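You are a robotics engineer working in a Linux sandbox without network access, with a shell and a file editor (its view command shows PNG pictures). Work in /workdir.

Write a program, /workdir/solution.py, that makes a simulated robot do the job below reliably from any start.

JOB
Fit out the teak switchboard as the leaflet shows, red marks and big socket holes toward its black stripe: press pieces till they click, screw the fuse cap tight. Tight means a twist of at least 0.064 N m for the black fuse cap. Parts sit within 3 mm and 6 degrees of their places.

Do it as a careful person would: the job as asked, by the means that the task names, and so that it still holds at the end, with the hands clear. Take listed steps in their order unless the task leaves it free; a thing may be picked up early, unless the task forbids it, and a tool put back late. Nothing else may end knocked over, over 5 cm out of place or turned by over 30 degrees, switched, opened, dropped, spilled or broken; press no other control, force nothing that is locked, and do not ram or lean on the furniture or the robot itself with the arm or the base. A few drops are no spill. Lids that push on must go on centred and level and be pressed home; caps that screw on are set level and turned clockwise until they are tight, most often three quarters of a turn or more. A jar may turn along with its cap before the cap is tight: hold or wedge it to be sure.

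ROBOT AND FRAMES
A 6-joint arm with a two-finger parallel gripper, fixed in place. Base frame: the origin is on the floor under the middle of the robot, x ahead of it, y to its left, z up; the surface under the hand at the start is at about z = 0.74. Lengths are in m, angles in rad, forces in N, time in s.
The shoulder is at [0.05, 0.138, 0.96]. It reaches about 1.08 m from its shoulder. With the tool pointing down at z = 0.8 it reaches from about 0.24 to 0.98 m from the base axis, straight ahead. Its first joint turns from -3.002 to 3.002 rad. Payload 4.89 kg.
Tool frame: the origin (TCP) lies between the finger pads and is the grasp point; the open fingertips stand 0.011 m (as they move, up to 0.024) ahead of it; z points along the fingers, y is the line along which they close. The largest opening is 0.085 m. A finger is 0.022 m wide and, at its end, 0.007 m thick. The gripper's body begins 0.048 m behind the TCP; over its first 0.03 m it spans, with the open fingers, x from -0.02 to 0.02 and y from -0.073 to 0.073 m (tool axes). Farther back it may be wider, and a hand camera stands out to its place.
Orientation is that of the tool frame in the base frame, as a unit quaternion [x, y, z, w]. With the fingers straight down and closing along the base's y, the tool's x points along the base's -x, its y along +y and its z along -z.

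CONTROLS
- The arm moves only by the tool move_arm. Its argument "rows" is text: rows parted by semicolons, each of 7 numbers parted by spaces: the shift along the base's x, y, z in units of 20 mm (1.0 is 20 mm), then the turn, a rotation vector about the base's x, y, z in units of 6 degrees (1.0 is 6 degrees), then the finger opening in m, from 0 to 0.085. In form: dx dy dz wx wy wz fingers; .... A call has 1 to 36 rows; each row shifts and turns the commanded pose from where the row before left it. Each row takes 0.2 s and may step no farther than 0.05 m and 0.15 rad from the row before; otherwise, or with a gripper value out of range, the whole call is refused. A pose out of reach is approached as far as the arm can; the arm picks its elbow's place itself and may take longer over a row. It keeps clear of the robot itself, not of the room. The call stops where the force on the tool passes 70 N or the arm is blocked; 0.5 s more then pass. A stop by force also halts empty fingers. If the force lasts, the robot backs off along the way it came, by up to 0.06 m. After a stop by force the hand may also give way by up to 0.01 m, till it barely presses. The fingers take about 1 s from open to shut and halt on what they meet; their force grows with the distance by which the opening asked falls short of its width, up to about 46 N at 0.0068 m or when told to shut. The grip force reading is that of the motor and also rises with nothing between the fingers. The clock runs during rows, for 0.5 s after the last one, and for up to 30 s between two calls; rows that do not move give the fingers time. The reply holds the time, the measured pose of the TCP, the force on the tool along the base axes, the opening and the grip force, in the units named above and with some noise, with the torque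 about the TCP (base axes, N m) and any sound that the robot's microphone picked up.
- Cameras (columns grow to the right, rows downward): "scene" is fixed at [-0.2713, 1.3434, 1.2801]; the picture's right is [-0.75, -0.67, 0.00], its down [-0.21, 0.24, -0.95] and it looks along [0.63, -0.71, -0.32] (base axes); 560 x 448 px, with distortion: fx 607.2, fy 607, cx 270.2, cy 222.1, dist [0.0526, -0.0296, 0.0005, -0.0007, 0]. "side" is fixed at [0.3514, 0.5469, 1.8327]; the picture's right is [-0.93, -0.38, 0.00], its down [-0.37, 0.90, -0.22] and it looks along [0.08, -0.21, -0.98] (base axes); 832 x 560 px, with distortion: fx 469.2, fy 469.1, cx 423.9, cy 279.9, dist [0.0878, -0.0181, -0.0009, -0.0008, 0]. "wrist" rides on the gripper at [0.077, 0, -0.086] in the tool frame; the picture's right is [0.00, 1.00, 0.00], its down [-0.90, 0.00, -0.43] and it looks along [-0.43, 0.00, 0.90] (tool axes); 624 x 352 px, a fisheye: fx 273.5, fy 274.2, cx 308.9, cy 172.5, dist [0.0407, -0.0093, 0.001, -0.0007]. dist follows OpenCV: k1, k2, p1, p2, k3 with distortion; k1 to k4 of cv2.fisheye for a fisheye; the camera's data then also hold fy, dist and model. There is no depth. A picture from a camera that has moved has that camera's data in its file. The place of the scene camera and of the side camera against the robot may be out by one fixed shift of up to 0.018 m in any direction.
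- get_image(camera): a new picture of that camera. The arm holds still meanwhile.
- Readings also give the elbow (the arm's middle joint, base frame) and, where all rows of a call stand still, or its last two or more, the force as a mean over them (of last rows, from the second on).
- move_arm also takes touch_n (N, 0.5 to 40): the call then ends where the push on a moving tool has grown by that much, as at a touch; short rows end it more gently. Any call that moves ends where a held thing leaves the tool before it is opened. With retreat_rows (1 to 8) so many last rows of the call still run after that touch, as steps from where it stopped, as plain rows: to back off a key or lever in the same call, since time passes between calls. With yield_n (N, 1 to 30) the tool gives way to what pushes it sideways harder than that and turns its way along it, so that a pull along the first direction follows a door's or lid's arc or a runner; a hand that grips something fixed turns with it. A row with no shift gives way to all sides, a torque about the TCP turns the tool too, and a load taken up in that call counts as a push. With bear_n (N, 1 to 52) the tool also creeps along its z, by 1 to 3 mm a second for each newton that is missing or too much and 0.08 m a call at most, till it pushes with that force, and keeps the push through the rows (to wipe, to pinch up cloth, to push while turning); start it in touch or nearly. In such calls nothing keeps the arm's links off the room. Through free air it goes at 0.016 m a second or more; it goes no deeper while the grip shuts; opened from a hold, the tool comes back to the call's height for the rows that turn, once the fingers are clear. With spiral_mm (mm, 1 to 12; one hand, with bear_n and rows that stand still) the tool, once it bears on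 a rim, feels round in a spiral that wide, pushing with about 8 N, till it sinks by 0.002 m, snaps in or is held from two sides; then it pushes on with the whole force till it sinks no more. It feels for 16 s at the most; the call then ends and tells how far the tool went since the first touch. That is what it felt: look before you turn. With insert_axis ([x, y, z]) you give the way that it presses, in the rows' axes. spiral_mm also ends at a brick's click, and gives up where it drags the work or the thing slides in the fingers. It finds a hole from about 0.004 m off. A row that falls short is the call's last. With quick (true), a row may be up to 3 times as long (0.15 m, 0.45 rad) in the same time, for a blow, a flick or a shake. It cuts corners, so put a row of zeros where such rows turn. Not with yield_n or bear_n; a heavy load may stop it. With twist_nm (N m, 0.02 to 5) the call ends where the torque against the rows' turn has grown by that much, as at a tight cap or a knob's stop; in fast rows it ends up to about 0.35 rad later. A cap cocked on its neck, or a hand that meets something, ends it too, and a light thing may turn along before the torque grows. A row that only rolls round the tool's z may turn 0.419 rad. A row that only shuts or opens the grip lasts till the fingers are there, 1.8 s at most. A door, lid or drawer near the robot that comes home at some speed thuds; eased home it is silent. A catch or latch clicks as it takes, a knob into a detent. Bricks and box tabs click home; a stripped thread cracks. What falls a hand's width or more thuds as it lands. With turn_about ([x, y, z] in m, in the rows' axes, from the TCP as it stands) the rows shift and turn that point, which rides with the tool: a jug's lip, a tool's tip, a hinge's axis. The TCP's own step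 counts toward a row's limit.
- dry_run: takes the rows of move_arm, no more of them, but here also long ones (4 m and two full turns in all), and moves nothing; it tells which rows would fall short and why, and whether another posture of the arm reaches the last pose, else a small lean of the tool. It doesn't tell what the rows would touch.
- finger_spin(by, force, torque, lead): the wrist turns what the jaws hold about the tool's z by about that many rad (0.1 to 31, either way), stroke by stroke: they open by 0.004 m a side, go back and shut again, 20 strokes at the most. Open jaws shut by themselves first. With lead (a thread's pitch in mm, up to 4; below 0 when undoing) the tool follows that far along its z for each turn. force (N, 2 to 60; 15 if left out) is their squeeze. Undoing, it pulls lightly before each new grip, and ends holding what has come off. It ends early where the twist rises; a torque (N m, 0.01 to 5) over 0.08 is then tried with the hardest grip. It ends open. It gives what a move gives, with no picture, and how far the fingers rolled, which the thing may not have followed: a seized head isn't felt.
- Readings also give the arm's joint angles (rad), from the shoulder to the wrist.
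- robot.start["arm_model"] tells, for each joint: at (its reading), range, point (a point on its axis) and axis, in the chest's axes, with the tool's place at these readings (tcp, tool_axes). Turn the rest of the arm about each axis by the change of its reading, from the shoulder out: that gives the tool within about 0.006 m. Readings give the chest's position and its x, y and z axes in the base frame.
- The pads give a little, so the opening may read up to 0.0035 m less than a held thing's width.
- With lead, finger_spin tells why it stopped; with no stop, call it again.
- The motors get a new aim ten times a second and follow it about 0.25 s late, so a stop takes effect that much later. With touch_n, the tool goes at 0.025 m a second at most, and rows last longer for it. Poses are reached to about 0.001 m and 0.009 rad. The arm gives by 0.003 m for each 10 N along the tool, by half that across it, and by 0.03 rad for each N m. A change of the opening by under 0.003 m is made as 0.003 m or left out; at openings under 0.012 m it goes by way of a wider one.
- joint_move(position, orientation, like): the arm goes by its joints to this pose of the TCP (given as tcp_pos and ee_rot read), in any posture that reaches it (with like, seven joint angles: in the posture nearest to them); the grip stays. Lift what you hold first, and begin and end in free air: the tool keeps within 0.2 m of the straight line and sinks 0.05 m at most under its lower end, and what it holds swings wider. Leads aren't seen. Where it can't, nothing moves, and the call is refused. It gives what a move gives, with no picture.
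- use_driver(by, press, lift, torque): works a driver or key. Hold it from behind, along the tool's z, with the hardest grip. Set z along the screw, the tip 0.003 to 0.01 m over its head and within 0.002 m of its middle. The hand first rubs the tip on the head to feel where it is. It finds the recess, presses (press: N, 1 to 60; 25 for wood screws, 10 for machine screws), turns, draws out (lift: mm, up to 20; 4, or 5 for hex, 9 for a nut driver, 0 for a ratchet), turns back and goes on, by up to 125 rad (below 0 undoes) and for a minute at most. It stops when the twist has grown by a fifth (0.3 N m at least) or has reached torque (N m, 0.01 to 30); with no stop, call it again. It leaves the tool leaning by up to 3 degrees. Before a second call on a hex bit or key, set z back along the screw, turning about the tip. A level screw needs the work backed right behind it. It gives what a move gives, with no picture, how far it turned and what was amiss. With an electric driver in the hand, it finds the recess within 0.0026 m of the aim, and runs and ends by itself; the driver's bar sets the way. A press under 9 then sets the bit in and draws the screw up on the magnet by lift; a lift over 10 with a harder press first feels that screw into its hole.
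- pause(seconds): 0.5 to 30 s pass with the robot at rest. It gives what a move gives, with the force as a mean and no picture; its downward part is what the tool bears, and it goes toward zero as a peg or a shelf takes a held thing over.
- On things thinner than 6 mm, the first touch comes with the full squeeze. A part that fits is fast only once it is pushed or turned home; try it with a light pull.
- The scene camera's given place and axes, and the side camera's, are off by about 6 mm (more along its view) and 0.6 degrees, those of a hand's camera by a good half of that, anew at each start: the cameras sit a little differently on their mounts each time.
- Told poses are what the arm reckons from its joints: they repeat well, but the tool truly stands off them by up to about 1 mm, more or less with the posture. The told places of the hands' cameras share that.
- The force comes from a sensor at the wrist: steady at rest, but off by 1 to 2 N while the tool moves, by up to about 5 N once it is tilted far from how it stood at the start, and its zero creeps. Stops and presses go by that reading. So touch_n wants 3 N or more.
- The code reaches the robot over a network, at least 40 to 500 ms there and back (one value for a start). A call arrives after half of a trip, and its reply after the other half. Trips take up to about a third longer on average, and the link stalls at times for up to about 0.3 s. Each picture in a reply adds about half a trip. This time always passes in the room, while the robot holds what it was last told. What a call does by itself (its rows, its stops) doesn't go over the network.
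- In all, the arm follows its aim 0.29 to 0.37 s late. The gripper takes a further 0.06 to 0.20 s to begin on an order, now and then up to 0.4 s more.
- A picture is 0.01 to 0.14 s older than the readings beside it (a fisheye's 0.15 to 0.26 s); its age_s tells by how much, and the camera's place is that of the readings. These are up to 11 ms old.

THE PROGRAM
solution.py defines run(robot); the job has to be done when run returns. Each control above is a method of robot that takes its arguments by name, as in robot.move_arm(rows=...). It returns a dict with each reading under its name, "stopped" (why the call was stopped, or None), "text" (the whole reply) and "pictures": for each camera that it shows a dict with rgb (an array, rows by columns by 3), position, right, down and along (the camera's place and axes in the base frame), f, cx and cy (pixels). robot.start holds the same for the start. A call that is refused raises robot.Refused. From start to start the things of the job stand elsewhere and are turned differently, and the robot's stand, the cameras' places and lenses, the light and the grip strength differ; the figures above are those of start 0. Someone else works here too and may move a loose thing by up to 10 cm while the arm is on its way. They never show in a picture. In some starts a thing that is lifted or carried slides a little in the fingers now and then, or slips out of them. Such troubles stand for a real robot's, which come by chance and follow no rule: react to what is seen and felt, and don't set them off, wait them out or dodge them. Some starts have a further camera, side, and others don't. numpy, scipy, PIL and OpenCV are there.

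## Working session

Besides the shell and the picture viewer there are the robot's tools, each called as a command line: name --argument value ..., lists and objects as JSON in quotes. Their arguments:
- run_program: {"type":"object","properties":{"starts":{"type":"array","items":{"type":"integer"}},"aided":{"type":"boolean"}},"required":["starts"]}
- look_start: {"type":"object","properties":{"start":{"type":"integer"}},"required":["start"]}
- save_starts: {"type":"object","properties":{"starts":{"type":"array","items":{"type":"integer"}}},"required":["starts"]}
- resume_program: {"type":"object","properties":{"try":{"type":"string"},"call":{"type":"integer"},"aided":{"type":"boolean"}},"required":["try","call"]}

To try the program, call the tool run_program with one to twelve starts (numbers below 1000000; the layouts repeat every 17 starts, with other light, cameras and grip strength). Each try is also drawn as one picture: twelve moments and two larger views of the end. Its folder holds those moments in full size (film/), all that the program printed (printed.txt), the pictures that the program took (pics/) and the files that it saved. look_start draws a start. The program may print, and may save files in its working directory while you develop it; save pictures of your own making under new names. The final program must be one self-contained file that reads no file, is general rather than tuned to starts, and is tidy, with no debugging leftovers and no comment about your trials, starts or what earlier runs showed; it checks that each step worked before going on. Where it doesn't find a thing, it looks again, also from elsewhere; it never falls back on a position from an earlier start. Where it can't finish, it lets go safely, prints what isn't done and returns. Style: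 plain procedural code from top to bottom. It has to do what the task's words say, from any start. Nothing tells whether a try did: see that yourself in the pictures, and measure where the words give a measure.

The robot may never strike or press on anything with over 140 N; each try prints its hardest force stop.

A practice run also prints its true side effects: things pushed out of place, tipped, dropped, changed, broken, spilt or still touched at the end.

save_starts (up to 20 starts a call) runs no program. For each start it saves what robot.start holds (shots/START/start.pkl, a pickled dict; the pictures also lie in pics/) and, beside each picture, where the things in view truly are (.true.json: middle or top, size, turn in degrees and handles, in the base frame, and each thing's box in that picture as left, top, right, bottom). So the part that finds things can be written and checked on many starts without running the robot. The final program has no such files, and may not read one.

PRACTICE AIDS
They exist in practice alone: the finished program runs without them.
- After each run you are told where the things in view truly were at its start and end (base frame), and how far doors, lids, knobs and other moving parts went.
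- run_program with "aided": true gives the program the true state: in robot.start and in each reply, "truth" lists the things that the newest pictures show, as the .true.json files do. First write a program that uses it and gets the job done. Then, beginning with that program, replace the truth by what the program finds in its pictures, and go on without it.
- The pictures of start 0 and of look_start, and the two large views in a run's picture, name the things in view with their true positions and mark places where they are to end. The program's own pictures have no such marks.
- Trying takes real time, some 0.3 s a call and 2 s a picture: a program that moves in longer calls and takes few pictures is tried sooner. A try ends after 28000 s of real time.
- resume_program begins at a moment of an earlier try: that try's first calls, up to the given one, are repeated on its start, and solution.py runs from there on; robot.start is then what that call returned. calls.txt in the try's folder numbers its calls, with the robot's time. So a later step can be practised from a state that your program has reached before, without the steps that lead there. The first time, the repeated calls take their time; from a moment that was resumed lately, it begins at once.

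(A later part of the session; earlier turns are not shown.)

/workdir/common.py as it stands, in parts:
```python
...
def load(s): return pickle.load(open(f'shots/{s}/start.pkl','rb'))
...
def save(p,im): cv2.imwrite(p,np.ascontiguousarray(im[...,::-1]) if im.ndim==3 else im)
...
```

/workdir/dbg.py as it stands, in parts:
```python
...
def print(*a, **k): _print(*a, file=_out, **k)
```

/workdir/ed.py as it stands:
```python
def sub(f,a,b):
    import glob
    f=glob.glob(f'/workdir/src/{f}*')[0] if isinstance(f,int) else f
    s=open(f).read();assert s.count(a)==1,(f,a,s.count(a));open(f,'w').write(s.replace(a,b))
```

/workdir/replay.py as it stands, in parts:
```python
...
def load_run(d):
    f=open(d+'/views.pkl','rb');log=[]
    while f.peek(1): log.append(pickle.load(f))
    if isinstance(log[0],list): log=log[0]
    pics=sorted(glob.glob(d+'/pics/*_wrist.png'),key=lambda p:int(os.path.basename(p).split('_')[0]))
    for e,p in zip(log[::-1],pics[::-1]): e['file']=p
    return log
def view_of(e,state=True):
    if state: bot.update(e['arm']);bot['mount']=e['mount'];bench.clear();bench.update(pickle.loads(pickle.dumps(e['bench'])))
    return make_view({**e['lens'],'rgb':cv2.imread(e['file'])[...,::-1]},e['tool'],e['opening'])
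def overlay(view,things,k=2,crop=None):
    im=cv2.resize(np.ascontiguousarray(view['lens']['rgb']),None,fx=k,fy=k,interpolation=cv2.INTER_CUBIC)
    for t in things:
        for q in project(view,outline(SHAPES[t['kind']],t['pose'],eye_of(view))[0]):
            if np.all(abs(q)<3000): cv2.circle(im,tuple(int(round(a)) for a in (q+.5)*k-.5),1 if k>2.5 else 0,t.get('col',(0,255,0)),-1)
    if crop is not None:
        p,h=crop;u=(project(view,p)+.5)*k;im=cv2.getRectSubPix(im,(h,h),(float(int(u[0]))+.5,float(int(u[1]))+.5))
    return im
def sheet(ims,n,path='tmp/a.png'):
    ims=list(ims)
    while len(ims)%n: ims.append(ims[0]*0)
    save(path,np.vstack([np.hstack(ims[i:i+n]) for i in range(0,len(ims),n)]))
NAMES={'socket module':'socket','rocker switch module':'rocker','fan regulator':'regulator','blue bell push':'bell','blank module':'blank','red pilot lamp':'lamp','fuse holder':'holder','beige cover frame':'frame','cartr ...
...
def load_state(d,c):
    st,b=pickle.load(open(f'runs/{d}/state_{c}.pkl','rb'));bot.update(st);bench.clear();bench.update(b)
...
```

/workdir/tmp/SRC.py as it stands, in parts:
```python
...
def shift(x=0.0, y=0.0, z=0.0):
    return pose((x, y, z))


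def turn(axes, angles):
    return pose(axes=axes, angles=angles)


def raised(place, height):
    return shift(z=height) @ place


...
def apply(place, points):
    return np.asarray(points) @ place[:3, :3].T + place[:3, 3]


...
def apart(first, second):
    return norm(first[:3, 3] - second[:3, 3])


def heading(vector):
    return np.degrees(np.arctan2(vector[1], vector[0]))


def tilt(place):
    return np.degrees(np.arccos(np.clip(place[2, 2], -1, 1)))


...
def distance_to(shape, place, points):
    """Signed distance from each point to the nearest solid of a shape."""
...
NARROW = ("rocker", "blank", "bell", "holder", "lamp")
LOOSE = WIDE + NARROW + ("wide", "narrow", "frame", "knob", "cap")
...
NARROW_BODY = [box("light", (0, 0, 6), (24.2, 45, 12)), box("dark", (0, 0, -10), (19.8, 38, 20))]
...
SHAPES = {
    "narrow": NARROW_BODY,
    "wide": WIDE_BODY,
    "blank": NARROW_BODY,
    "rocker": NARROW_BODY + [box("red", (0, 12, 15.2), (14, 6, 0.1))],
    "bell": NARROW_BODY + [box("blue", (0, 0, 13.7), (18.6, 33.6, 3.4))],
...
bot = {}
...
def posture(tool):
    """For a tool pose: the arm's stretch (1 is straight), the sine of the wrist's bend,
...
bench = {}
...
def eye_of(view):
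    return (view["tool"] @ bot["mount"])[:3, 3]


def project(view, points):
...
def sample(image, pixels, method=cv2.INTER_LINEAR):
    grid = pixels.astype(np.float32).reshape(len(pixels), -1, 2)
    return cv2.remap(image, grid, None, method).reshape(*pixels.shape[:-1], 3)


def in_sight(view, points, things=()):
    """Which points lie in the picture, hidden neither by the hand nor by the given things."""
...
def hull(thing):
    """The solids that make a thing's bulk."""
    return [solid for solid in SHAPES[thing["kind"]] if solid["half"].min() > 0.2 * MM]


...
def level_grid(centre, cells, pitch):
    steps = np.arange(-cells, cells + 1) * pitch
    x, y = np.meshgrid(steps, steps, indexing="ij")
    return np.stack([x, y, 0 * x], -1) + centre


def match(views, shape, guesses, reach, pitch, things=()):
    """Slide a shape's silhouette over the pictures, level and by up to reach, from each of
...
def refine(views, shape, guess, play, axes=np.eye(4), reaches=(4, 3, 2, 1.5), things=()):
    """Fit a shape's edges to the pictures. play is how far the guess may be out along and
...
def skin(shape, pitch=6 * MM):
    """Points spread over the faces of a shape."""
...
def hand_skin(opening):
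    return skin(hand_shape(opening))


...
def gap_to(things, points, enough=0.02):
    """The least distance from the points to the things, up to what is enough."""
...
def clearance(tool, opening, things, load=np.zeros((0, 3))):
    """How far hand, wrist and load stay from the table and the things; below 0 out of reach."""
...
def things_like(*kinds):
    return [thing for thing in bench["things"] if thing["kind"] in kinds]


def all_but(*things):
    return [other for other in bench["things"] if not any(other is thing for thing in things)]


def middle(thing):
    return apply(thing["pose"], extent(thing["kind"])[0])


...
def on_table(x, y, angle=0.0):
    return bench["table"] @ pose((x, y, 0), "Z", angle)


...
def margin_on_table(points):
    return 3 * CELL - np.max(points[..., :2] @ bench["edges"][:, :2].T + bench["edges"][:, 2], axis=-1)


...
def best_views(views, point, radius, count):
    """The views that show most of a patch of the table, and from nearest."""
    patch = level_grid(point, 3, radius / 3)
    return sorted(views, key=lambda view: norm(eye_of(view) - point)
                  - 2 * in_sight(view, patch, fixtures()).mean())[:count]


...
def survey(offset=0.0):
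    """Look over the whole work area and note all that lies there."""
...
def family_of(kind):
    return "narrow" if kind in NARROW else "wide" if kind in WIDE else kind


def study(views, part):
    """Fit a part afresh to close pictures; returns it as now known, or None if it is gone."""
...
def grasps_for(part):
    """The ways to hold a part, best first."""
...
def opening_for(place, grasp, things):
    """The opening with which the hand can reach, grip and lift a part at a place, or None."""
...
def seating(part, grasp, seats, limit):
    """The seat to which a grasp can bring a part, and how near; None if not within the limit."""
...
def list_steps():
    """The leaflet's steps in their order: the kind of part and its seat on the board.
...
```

```bash
cd /workdir && cat > t1.py <<'P'
exec(open('replay.py').read())
ims=[]
L=load_run('runs/020_start206');V=[view_of(L[i]) for i in (35,34)];T=inv(bench['table'])
print([(t['kind'],apply(T,middle(t))*1e3,round(tilt(t['pose'])),round(t.get('support',0),2)) for t in bench['things'] if norm(apply(T,middle(t))[:2]-(.2,0))<.12])
ims+=[overlay(v,things_like(*LOOSE),1) for v in V]
for s,v in ((204,86),(209,74)):
    L=load_run(f'runs/020_start{s}');w=view_of(L[v]);T=inv(bench['table']);ims.append(overlay(w,things_like(*LOOSE),1))
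    tool=w['tool']@shift(z=.045);print(s,(T@tool)[:3]*[1,1,1,1e3],w['opening'],posture(tool)[:3],apply(T,posture(tool)[3])*1e3)
    pts=apply(tool,hand_skin(round(w['opening'],3)));print([(t['kind'],round(gap_to([t],pts)*1e3,1)) for t in bench['things'] if gap_to([t],pts)<.019],pts[:,2].min()-bench['table'][2,3])
    d=distance_to(hull(bench['things'][0]),bench['board'],pts);print(apply(inv(tool),pts[d.argmin()])*1e3)
for s,v in ((202,126),(205,132)):
    L=load_run(f'runs/020_start{s}');w=view_of(L[v]);T=inv(bench['table']);ims.append(overlay(w,things_like(*LOOSE,'leaflet'),1))
    print([(t['kind'],apply(T,t['pose'][:3,3])*1e3,round(tilt(t['pose'])),t['pose'][:3,3]*1e3) for t in things_like('knob','leaflet')])
sheet(ims,2)
P
python3 t1.py
```

```text
[('narrow', array([195.6, -86.1,  11.8]), 83, np.float64(0.87)), ('narrow', array([202.2,   4.8,  11.4]), 85, np.float64(0.8))]
204 [[   0.    -1.     0.   189.6]
 [  -0.7   -0.    -0.7 -131.1]
 [   0.7    0.    -0.7   24.7]] 0.0612 (np.float64(0.6461565911653622), np.float64(0.9951917190677236), np.float64(5.91028399799159)) [[188.5  33.9 201.8]
 [199.5 -38.8 269.6]
 [265.8 -28.8 269.6]
 [332.1 -18.8 269.6]]
[('board', np.float64(1.8)), ('bell', np.float64(7.9))] 0.0036201807462937774
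[-15.   60.5 -39. ]
209 [[   0.3   -0.9    0.3  174.6]
 [  -0.6   -0.5   -0.6 -118.6]
 [   0.7    0.    -0.7   24.7]] 0.0612 (np.float64(0.6929698793523495), np.float64(0.9709637662453391), np.float64(-15.468801637929024)) [[ 97.8  27.9 201.4]
 [107.2 -46.7 267.4]
 [173.7 -38.3 267.4]
 [240.2 -29.9 267.4]]
[('board', np.float64(2.1)), ('blank', np.float64(7.8))] 0.003560426076213763
[-15.   33.8 -39. ]
[('leaflet', array([ -6. , 183.7,   1.7]), 60, array([933.7, 315.9, 741.6])), ('knob', array([-379.1, -103.9,    0.1]), 0, array([646.4, 689.2, 740. ]))]
[('leaflet', array([ 40.1, 229.8,   1.3]), 60, array([979.2, 320.6, 741.6])), ('knob', array([-41. , 177.4,  -0.2]), 1, array([926.9, 401.8, 740.2]))]
```

View /workdir/tmp/a.png

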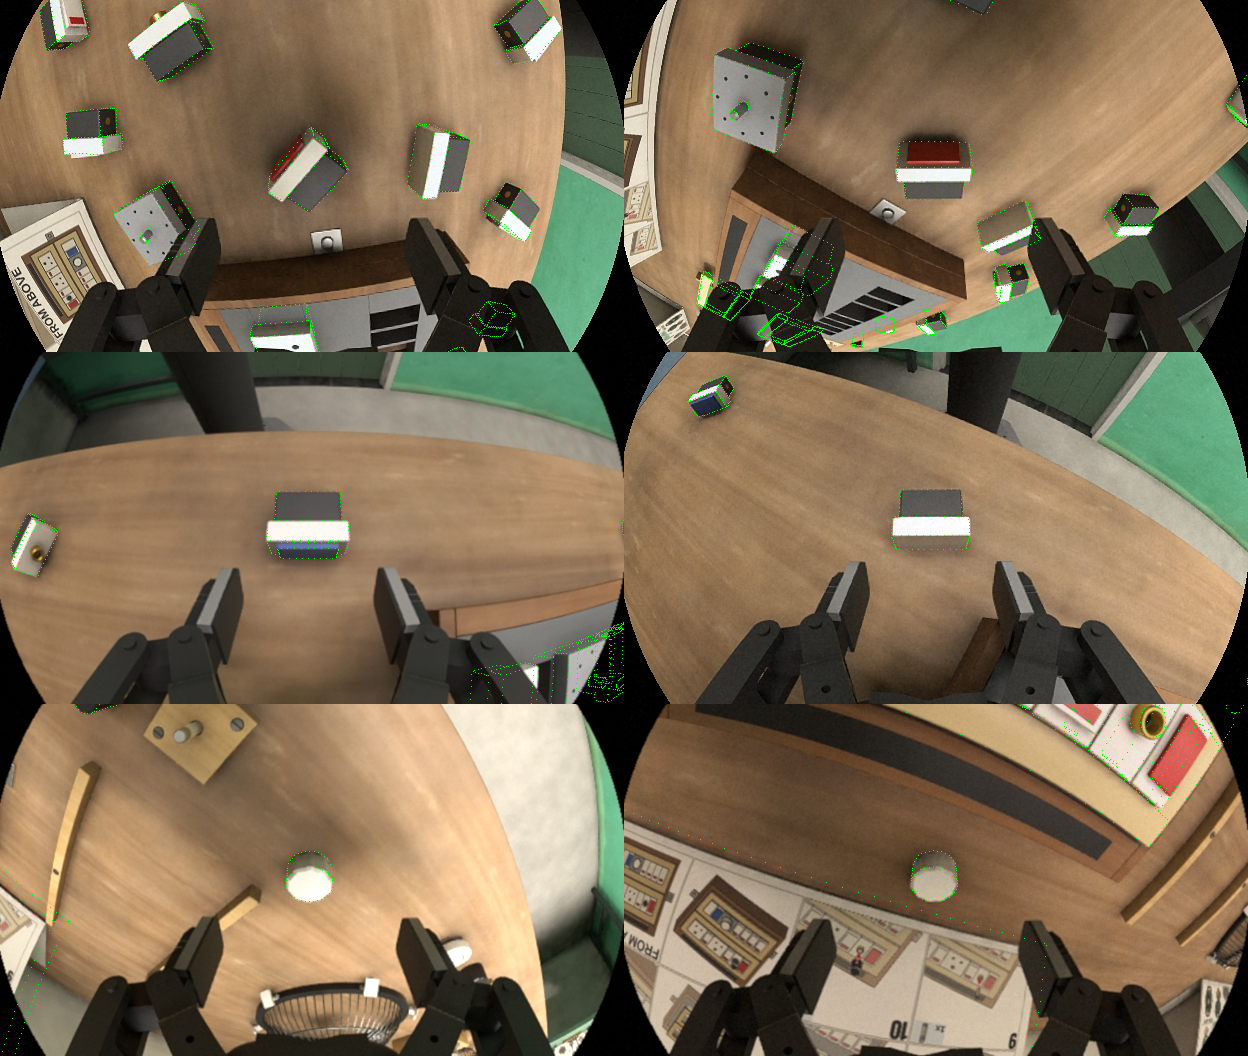

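```bash
cd /workdir && cat > t1.py <<'P'
exec(open('replay.py').read())
L=load_run('runs/020_start206');V=[view_of(L[i]) for i in (34,35)];T=inv(bench['table'])
p=min(things_like('narrow'),key=lambda t:norm(apply(T,middle(t))[:2]-(.2,0)));bench['things']=all_but(p)
print('206 share',[match([v],NARROW_BODY,[p['pose']],.002,.001)[1] for v in V],refine(V,NARROW_BODY,p['pose'],(3,3,.5,1.5,1.5,5))[1])
for v in V: print(sample(v['tones'],project(v,apply(p['pose'],np.array([[(12,0,6),(10,0,-10),(0,20,12),(0,0,15),(0,22.5,6)]])*1e-3)))[0].T.round(2)*10)
for s,v in ((202,126),(205,132)):
    L=load_run(f'runs/020_start{s}');w=view_of(L[v]);k=things_like('knob')[0];th=all_but(k);bot['held']=None
    seat=bench['board']@list_steps()[-3][1];seats=[seat@turn('Z',a) for a in range(0,360,45)]
    G=grasps_for(k);print(s,[(i,bool(seating(k,g,seats,.004))) for i,g in enumerate(G) if opening_for(k['pose'],g,th)])
    for g in G[:12:2]:
        t=k['pose']@g[0];print('  ',np.round(posture(t)[:3],2)*100,[round(clearance(raised(t,h),.0375,th)*1e3) for h in (0,.045,.125)],[round(clearance(raised(s_,.004)@g[0],.04,th)*1e3,1) for s_ in seats[:4]])
P
python3 t1.py
```

```text
206 share [np.float64(0.11926238629111935), np.float64(0.5129736666633506)] 0.7606382978723404
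[[ -0.4   1.7   7.8  33.    8.2]
 [ -0.6  -0.3  -0.2  -7.2  -0. ]
 [  7.9  -1.9  -5.1 -15.3  -2.7]]
[[ 2.3  1.4  5.7 25.6  7. ]
 [-0.1 -0.6  0.4 -6.6  0.3]
 [ 9.  -0.4 -0.4 -9.7  0.6]]
202 []
   [    98.    100. -13198.] [6, 20, -1000] [np.float64(11.3), np.float64(8.0), -1000.0, np.float64(8.0)]
   [    98.    100. -16198.] [6, 20, -1000] [np.float64(9.5), np.float64(7.9), np.float64(7.9), np.float64(11.3)]
   [   98.   100. 16802.] [-1000, -1000, -1000] [np.float64(7.9), -1000.0, np.float64(9.5), np.float64(11.3)]
   [   98.   100. 13802.] [6, 20, -1000] [-1000.0, np.float64(8.0), np.float64(11.3), np.float64(8.0)]
   [   98.   100. 10802.] [6, 20, -1000] [np.float64(7.9), np.float64(11.3), np.float64(9.5), np.float64(7.9)]
   [  98.  100. 7802.] [6, 20, -1000] [np.float64(9.5), np.float64(11.3), np.float64(7.9), np.float64(7.9)]
205 []
   [   104.    100. -15628.] [-1000, -1000, -1000] [np.float64(11.3), np.float64(8.0), np.float64(8.0), np.float64(8.0)]
   [  104.   100. 17372.] [-1000, -1000, -1000] [np.float64(9.5), np.float64(7.9), -1000.0, np.float64(11.3)]
   [  104.   100. 14372.] [-1000, -1000, -1000] [np.float64(7.9), -1000.0, np.float64(9.5), np.float64(11.3)]
   [  104.   100. 11372.] [-1000, -1000, -1000] [np.float64(8.0), np.float64(8.0), np.float64(11.3), np.float64(8.0)]
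   [ 104.  100. 8372.] [-1000, -1000, -1000] [-1000.0, np.float64(11.3), np.float64(9.5), np.float64(7.9)]
   [ 104.  100. 5372.] [-1000, -1000, -1000] [np.float64(9.5), np.float64(11.3), np.float64(7.9), np.float64(7.9)]
```

```bash
cd /workdir
cat > t1.py <<'P'
exec(open('replay.py').read())
f=sorted(glob.glob('runs/020_start208/state_*.pkl'),key=lambda p:int(p.split('_')[-1][:-4]))[-1];load_state('020_start208',f.split('_')[-1][:-4])
r=bot['reply'];print(r['joint angles'],r['elbow'],r['tcp_pos'],r['width']);p=posture(bot['tool']);print(p[:3],p[3]*1e3,bot['base']*1e3);print(bot['tool'][:3,:3]*100)
m=pickle.load(open('shots/4/start.pkl','rb'))['arm_model'];print({k:np.round(v,3).tolist() for k,v in m.items() if k in('at','range','point','axis','tcp')})
P
python3 t1.py; grep -h "out of reach" runs/0*/log.txt | sed 's/.*(row [0-9]*: //; s/; short.*//' | sort | uniq -c;  grep -c "out of reach" runs/020*/log.txt | paste -s
```

```text
[-1.948, 0.154, 0.0, 2.325, 2.583, 1.07, 0.953] [0.043, -0.0629, 1.38] [0.1352, -0.4903, 0.8707] 0.0612
(np.float64(0.39963246607251646), np.float64(0.8777878249195213), np.float64(54.68997439308275)) [[  35.4 -427.1 1082. ]
 [  71.9 -334.6 1071.6]
 [   9.6 -310.1 1071.6]
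 [ -52.8 -285.5 1071.6]] [ 59.8   0.  960. ]
[[ 89.2  18.5  41.2]
 [ 31.  -91.4 -26.1]
 [ 32.8  36.1 -87.3]]
{'at': [-1.757, 0.078, 0.0, 1.872, 1.948, 1.57, -1.754], 'range': [[-2.967, 2.967], [-1.658, 1.955], [0.0, 0.0], [0.035, 2.862], [-1.152, 4.765], [-2.967, 2.967], [-3.054, 3.054]], 'point': [[0.06, 0.0, 0.0], [0.196, -0.026, 0.0], [0.196, -0.026, 0.0], [0.061, -0.034, 0.424], [-0.007, -0.392, 0.279], [0.118, -0.415, 0.279], [0.1, -0.513, 0.179]], 'axis': [[0.0, 0.0, 1.0], [0.983, -0.185, 0.0], [0.0, 0.0, 0.0], [0.983, -0.185, 0.0], [-0.983, 0.185, 0.0], [0.185, 0.983, 0.001], [0.0, 0.001, -1.0]], 'tcp': [0.1, -0.513, 0.036]}
     23 the arm would meet the robot's body
runs/020_start200/log.txt:0	runs/020_start201/log.txt:0	runs/020_start202/log.txt:0	runs/020_start203/log.txt:0	runs/020_start204/log.txt:0	runs/020_start205/log.txt:0	runs/020_start206/log.txt:0	runs/020_start207/log.txt:0	runs/020_start208/log.txt:23	runs/020_start209/log.txt:0
```

```bash
cd /workdir && ls runs/020_start208/film | tail -1 && cp runs/020_start208/film/$(ls runs/020_start208/film | tail -1) tmp/a.png
```

```text
11_439s.png
```

View /workdir/tmp/a.png

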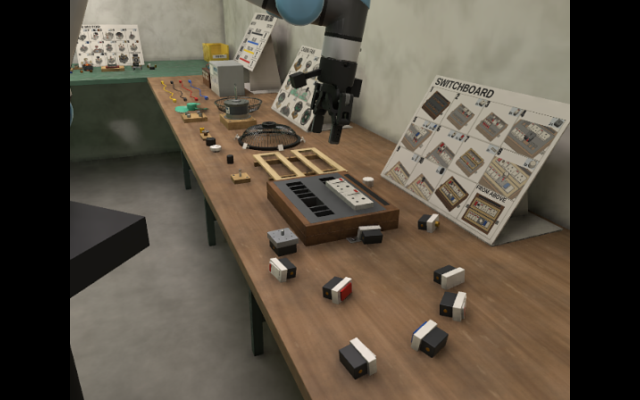

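```bash
cd /workdir && cat > t1.py <<'P'
exec(open('replay.py').read())
R=[];W=[];H=[];D=[]
rng=np.random.default_rng(0)
for d in sorted(glob.glob('runs/020_*'))+['runs/013_start0','runs/013_start3']+sorted(glob.glob('runs/009_*')):
    try: L=load_run(d)
    except Exception as e: continue
    for i,e in enumerate(L):
        bot.update(e['arm']);p=posture(e['tool']);R.append((p[0]*100,norm(p[3][3,:2]-bot['base'][:2])*1e3,p[3][3,2]*1e3,norm(p[3][:,:2],axis=1).min()*1e3,heading(p[3][3])))
        if 'inspect' in e['who'] and i<60:
            v=view_of(e);th=[t for t in bench['things'] if t['kind']!='leaflet']
            g=level_grid(np.array([*eye_of(v)[:2],bench['table'][2,3]]),12,.015).reshape(-1,3)
            ok=in_sight(v,g,bench['things'])&(margin_on_table(g)>.03)&(np.min([distance_to(hull(t),t['pose'],g) for t in bench['things']],axis=0)>.004)&(apply(inv(bench['table']),g)[:,0]>-.2)
            if ok.any(): W.append(sample(v['tones'],project(v,g[ok][None]))[0])
            for t in things_like(*NARROW,'narrow'):
                if t.get('seated') or norm(middle(t)-eye_of(v))>.25: continue
                for sol,O in zip(NARROW_BODY,(H,D)):
                    q=skin([sol],.003);q=q[(np.abs(np.abs(q-sol['centre'])-sol['half'])<1e-6).sum(1)==1];q=apply(t['pose'],q);q=q[in_sight(v,q,th)]
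                    if len(q): O.append(sample(v['tones'],project(v,q[None]))[0])
R=np.array(R);print(R[np.argsort(R[:,0])][:40:3])
W,H,D=map(np.vstack,(W,H,D));pickle.dump((W,H,D),open('tmp/tones.pkl','wb'))
h=[np.histogram2d(-X[:,2],X[:,0],bins=(100,120),range=((-1.3,2.2),(-1.5,2.5)))[0]/len(X) for X in (W,H,D)]
im=np.stack([np.clip(np.log1p(a*2e4)*55,0,255) for a in h],-1).astype(np.uint8);im=cv2.resize(im,None,fx=6,fy=6,interpolation=cv2.INTER_NEAREST)
for w in (0,.62,1): cv2.line(im,(int((w+1.5)*180),0),(int((w+1.5)*180),600),(255,255,255),1)
for b in (0,-1): cv2.line(im,(0,int((1.3-b)/3.5*600)),(720,int((1.3-b)/3.5*600)),(255,255,255),1)
save('tmp/a.png',im)
P
python3 t1.py
```

```text
[[  27.6  208.4 1045.3  268.2   -5.1]
 [  29.1  214.2 1063.1  274.1   -2.7]
 [  29.4  212.1 1073.4  272.1   -2.6]
 [  30.3  234.4 1039.6  289.6  -20.6]
 [  31.2  240.  1045.8  297.2   16.1]
 [  31.4  242.8  877.8  294.4   27.6]
 [  31.5  245.5 1036.6  302.5   16.2]
 [  31.6  245.5 1040.5  304.6   -9.6]
 [  32.4  241.  1069.3  301.    -1.1]
 [  33.1  270.5  965.3  326.3   19.7]
 [  33.3  259.7 1041.6  274.2  -69.8]
 [  34.   276.9  942.9  331.3   22.7]
 [  34.8  269.  1053.1  327.2  -12.9]
 [  35.4  259.2 1088.8  319.2   -3.5]]
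```

View /workdir/tmp/a.png

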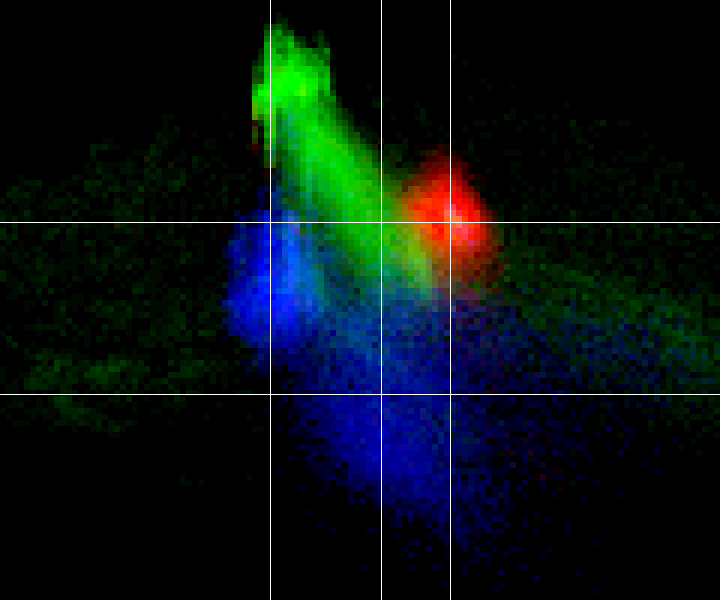

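```bash
cd /workdir
cat > reg.py <<'P'
import os;os.environ['OMP_NUM_THREADS']=os.environ['OPENBLAS_NUM_THREADS']='1'
exec(open('replay.py').read());cv2.setNumThreads(1)
from multiprocessing import Pool
NAMES.update({'regulator knob':'knob','black fuse cap':'cap','fuse cap':'cap'})
def truths(es): return list({tuple(e['centre']):e for l in es for e in l['truth'] or [] if e['name'] in NAMES and 'centre' in e}.values())
def one(d):
    L=load_run(d);out=[];n=0;sh=[]
    S=[e for e in L if 'survey' in e['who']][:11]
    if 's' in sys.argv[1]:
        V=[view_of(e) for e in S];it=iter(V);globals()['look_at']=lambda *a:next(it);survey();T=truths(L[:30]);Ti=inv(bench['table'])
        for t in things_like(*LOOSE):
            e=min(T,key=lambda e:norm(e['centre']-middle(t)))
            if (norm(e['centre']-middle(t))>.009 or family_of(NAMES[e['name']])!=t['kind']) and t['kind'] not in('knob','cap'): out.append(('FP',t['kind'],apply(Ti,middle(t))*1e3))
        c=[len(things_like(k)) for k in ('narrow','wide','frame','knob','cap','block')]
        if c!=[10,3,2,1,1,1]: out.append(('count',c))
    if 'i' in sys.argv[1]:
      for i in range(1,min(len(L)-1,130)):
        if 'inspect' in L[i]['who'] and 'inspect' in L[i+1]['who']:
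            bot['mount']=L[i]['mount'];C=[L[j]['tool']@bot['mount'] for j in (i,i+1)];P=[t for t in L[i]['bench']['things'] if t['kind'] in LOOSE and all(norm(apply(inv(c),middle(t))[:2])<.006 for c in C)]
            if not P or (n>8 and '206' in d and '020' in d): continue
            V=[view_of(L[j]) for j in (i,i+1)];p=min(things_like(*LOOSE),key=lambda t:apart(t['pose'],P[0]['pose']));T=truths(L[i+1:i+2])
            e=min(T,key=lambda e:norm(e['centre']-middle(p)));there=norm(e['centre']-middle(p))<.02;f=study(V,p);n+=1
            if p['kind'] in('knob','cap') and not there:
                if not f or f['kind']!=p['kind'] or tilt(f['pose'])>5: out.append((i,p['kind'],f and f['kind']))
            elif bool(f)!=there or (f and (f['kind']!=NAMES[e['name']] or norm(e['centre']-middle(f))>.003)): out.append((i,e['name'],there,f and f['kind']))
            if f: sh.append((match(V,SHAPES[family_of(f['kind'])],[f['pose']],.001,.001)[1],f['support']))
    return d[-3:],n,np.min(sh,axis=0)*100 if sh else '',out
with Pool(2) as p:
    for r in p.imap(one,[d for a in sys.argv[2:] for d in sorted(glob.glob(f'runs/{a}*'))]): print(*r)
P
time python3 reg.py si 020
```

```text
200 15 [43.4 72.9] [(36, 'blank module', np.True_, 'narrow'), (63, 'blank module', np.True_, 'narrow'), (64, 'blank module', np.True_, 'narrow'), (65, 'blank module', np.True_, 'narrow')]
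201 24 [46.7 76.7] []
202 30 [39.4 76.5] [(118, 'knob', None)]
203 29 [44.1 64.7] []
204 22 [39.5 78.7] []
205 30 [45.5 77.9] [('count', [10, 3, 2, 1, 1, 0])]
206 9 [84.6 84. ] [('count', [9, 3, 2, 1, 1, 1]), (34, 'red pilot lamp', np.True_, None), (38, 'red pilot lamp', np.True_, None), (42, 'red pilot lamp', np.True_, None), (46, 'red pilot lamp', np.True_, None), (50, 'red pilot lamp', np.True_, None), (54, 'red pilot lamp', np.True_, None)]
207 25 [41.1 74.9] []
208 10 [51.7 75.7] [('count', [10, 3, 2, 2, 1, 1]), (36, 'rocker switch module', np.True_, 'narrow')]
209 33 [45.4 77.5] []
real	2m57.731s
user	5m17.826s
sys	0m0.702s
```

```bash
cd /workdir && python3 - <<'P'
from ed import sub
sub(3,'''    tests = {"light": (grey, 0.35 + bright / 0.7),
             "pale": (grey, 0.75 + bright / 0.9),
             "dark": (np.maximum(grey, (-0.7 - bright) / 0.3), 0.45 - bright / 0.5),
''','''    red = np.minimum((-0.22 - yellow) / 0.15, (warm - 0.6) / 0.3)
    # Plastic in the shade is lit by the table, and so grows warmer as it darkens.
    plastic = (0.7 - 0.4 * np.clip(bright, -0.45, 0) - warm) / 0.25
    lightness = bright + 1.4 * np.clip(warm, 0, 0.8)
    tests = {"light": (np.maximum(plastic, np.minimum(red, 0.3)), (lightness - 0.1) / 0.6),
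             "pale": (plastic, 0.7 + lightness / 0.9),
             "dark": (np.maximum(plastic, (-0.65 - bright) / 0.3), (0.55 - lightness) / 0.5),
''')
sub(3,'''"red": ((-0.22 - yellow) / 0.15, (warm - 0.6) / 0.3),''','''"red": (red,),''')
P
cat > t1.py <<'P'
exec(open('replay.py').read())
_p=patch_tones
def patch_tones(*a):
    t=_p(*a);print(None if t is None else (t.T*100).round().tolist());return t
ims=[]
for s,i in ((200,36),(208,36)):
    L=load_run(f'runs/020_start{s}');V=[view_of(L[j]) for j in (i,i+1)];c=V[0]['tool']@bot['mount']
    p=min(things_like(*LOOSE),key=lambda t:norm(apply(inv(c),middle(t))[:2]));study(V,p);ims+=[overlay(v,[],3,(middle(p),300)) for v in V]
sheet(ims,4)
P
python3 t1.py; python3 reg.py si 020
```

```text
None
None
200 15 [46.2 72.1] [(36, 'blank module', np.True_, 'narrow'), (63, 'blank module', np.True_, 'narrow'), (64, 'blank module', np.True_, 'narrow'), (65, 'blank module', np.True_, 'narrow')]
201 24 [48.6 77.5] []
202 30 [42.8 76.4] [('count', [10, 3, 2, 2, 1, 1]), (118, 'knob', None)]
203 29 [44.9 64.7] []
204 22 [47.9 78.7] []
205 30 [45.3 77.9] [('count', [10, 3, 2, 1, 1, 0])]
206 9 [52.3 70.3] []
207 25 [48.  74.9] [('count', [10, 3, 2, 1, 2, 1])]
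208 10 [52.3 75.7] [('count', [10, 3, 2, 2, 1, 1]), (36, 'rocker switch module', np.True_, 'narrow')]
209 33 [46.1 77.5] [('count', [10, 3, 2, 2, 1, 1])]
```

View /workdir/tmp/a.png

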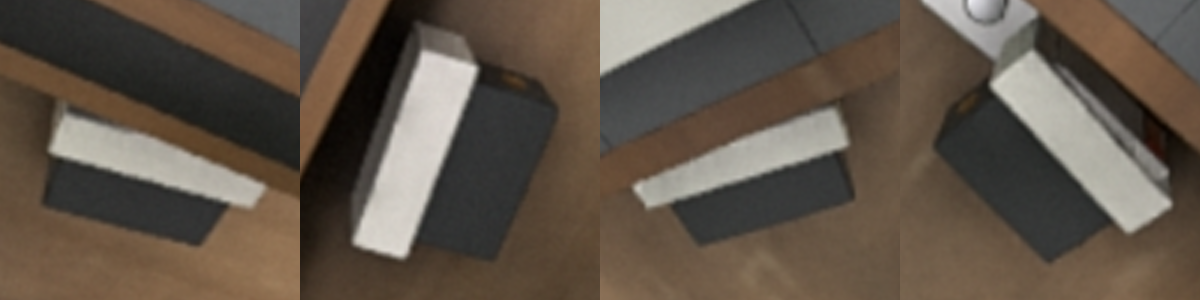

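```bash
cd /workdir && cat > t1.py <<'P'
exec(open('replay.py').read())
ims=[]
for s in (202,207,208,209,205):
    L=load_run(f'runs/020_start{s}');S=[e for e in L if 'survey' in e['who']][:11];V=[view_of(e) for e in S];it=iter(V);look_at=lambda *a:next(it);survey();T=inv(bench['table'])
    for t in things_like('knob','cap'):
        if len(things_like(t['kind']))>1:
            b=best_views(V,middle(t),.04,2);print(s,t['kind'],apply(T,middle(t))*1e3,round(t['support'],2),round(match(b,SHAPES[t['kind']],[t['pose']],.001,.001)[1],2));ims.append(overlay(b[0],[t],3,(middle(t),240)))
    P=on_table(-.27,-.13);b=best_views(V,P[:3,3],.04,2);print(s,'block',match(b,SHAPES['block'],[P],.002,.001)[1],refine(b,SHAPES['block'],P,(3,3,.5,1,1,3))[1],[patch_tones(v,P,[(-15,15,12)])*100 for v in b])
ims+=[overlay(v,[],3,(P[:3,3],240)) for v in b]
sheet(ims,5)
P
python3 t1.py
```

```text
202 knob [-379.  -104.1    8.4] 0.93 0.68
202 knob [-480.6   55.2   14.7] 0.62 0.19
202 block 0.35878223755069505 0.8209876543209876 [array([[125.5,  15.4,  29.4]], dtype=float32), array([[61.6, 21.2, 40.2]], dtype=float32)]
207 cap [-185.2  -97.7   11.6] 0.84 0.68
207 cap [-527.   -28.9    9.9] 0.56 0.58
207 block 0.48159030158163973 0.8580246913580247 [array([[109.6,  14.2,  39.9]], dtype=float32), array([[66.4, 23.5, 39.6]], dtype=float32)]
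208 knob [-112.9  172.1    8.3] 0.83 0.93
208 knob [-477.    54.7   14.8] 0.55 0.52
208 block 0.42916838726118767 0.7407407407407407 [array([[121.8,  14.8,  35.4]], dtype=float32), array([[115.9,  12. ,  37.1]], dtype=float32)]
209 knob [-51.4 173.4   8.1] 0.89 0.94
209 knob [-481.1   53.8   14.6] 0.59 0.11
209 block 0.5164295493892678 0.7962962962962963 [array([[117.2,  12.4,  34.4]], dtype=float32), array([[81.3, 21.7, 42.8]], dtype=float32)]
205 block 0.27113304342615385 0.8950617283950617 [array([[113.1,  13.8,  33.9]], dtype=float32), array([[108. ,  12.1,  39. ]], dtype=float32)]
```

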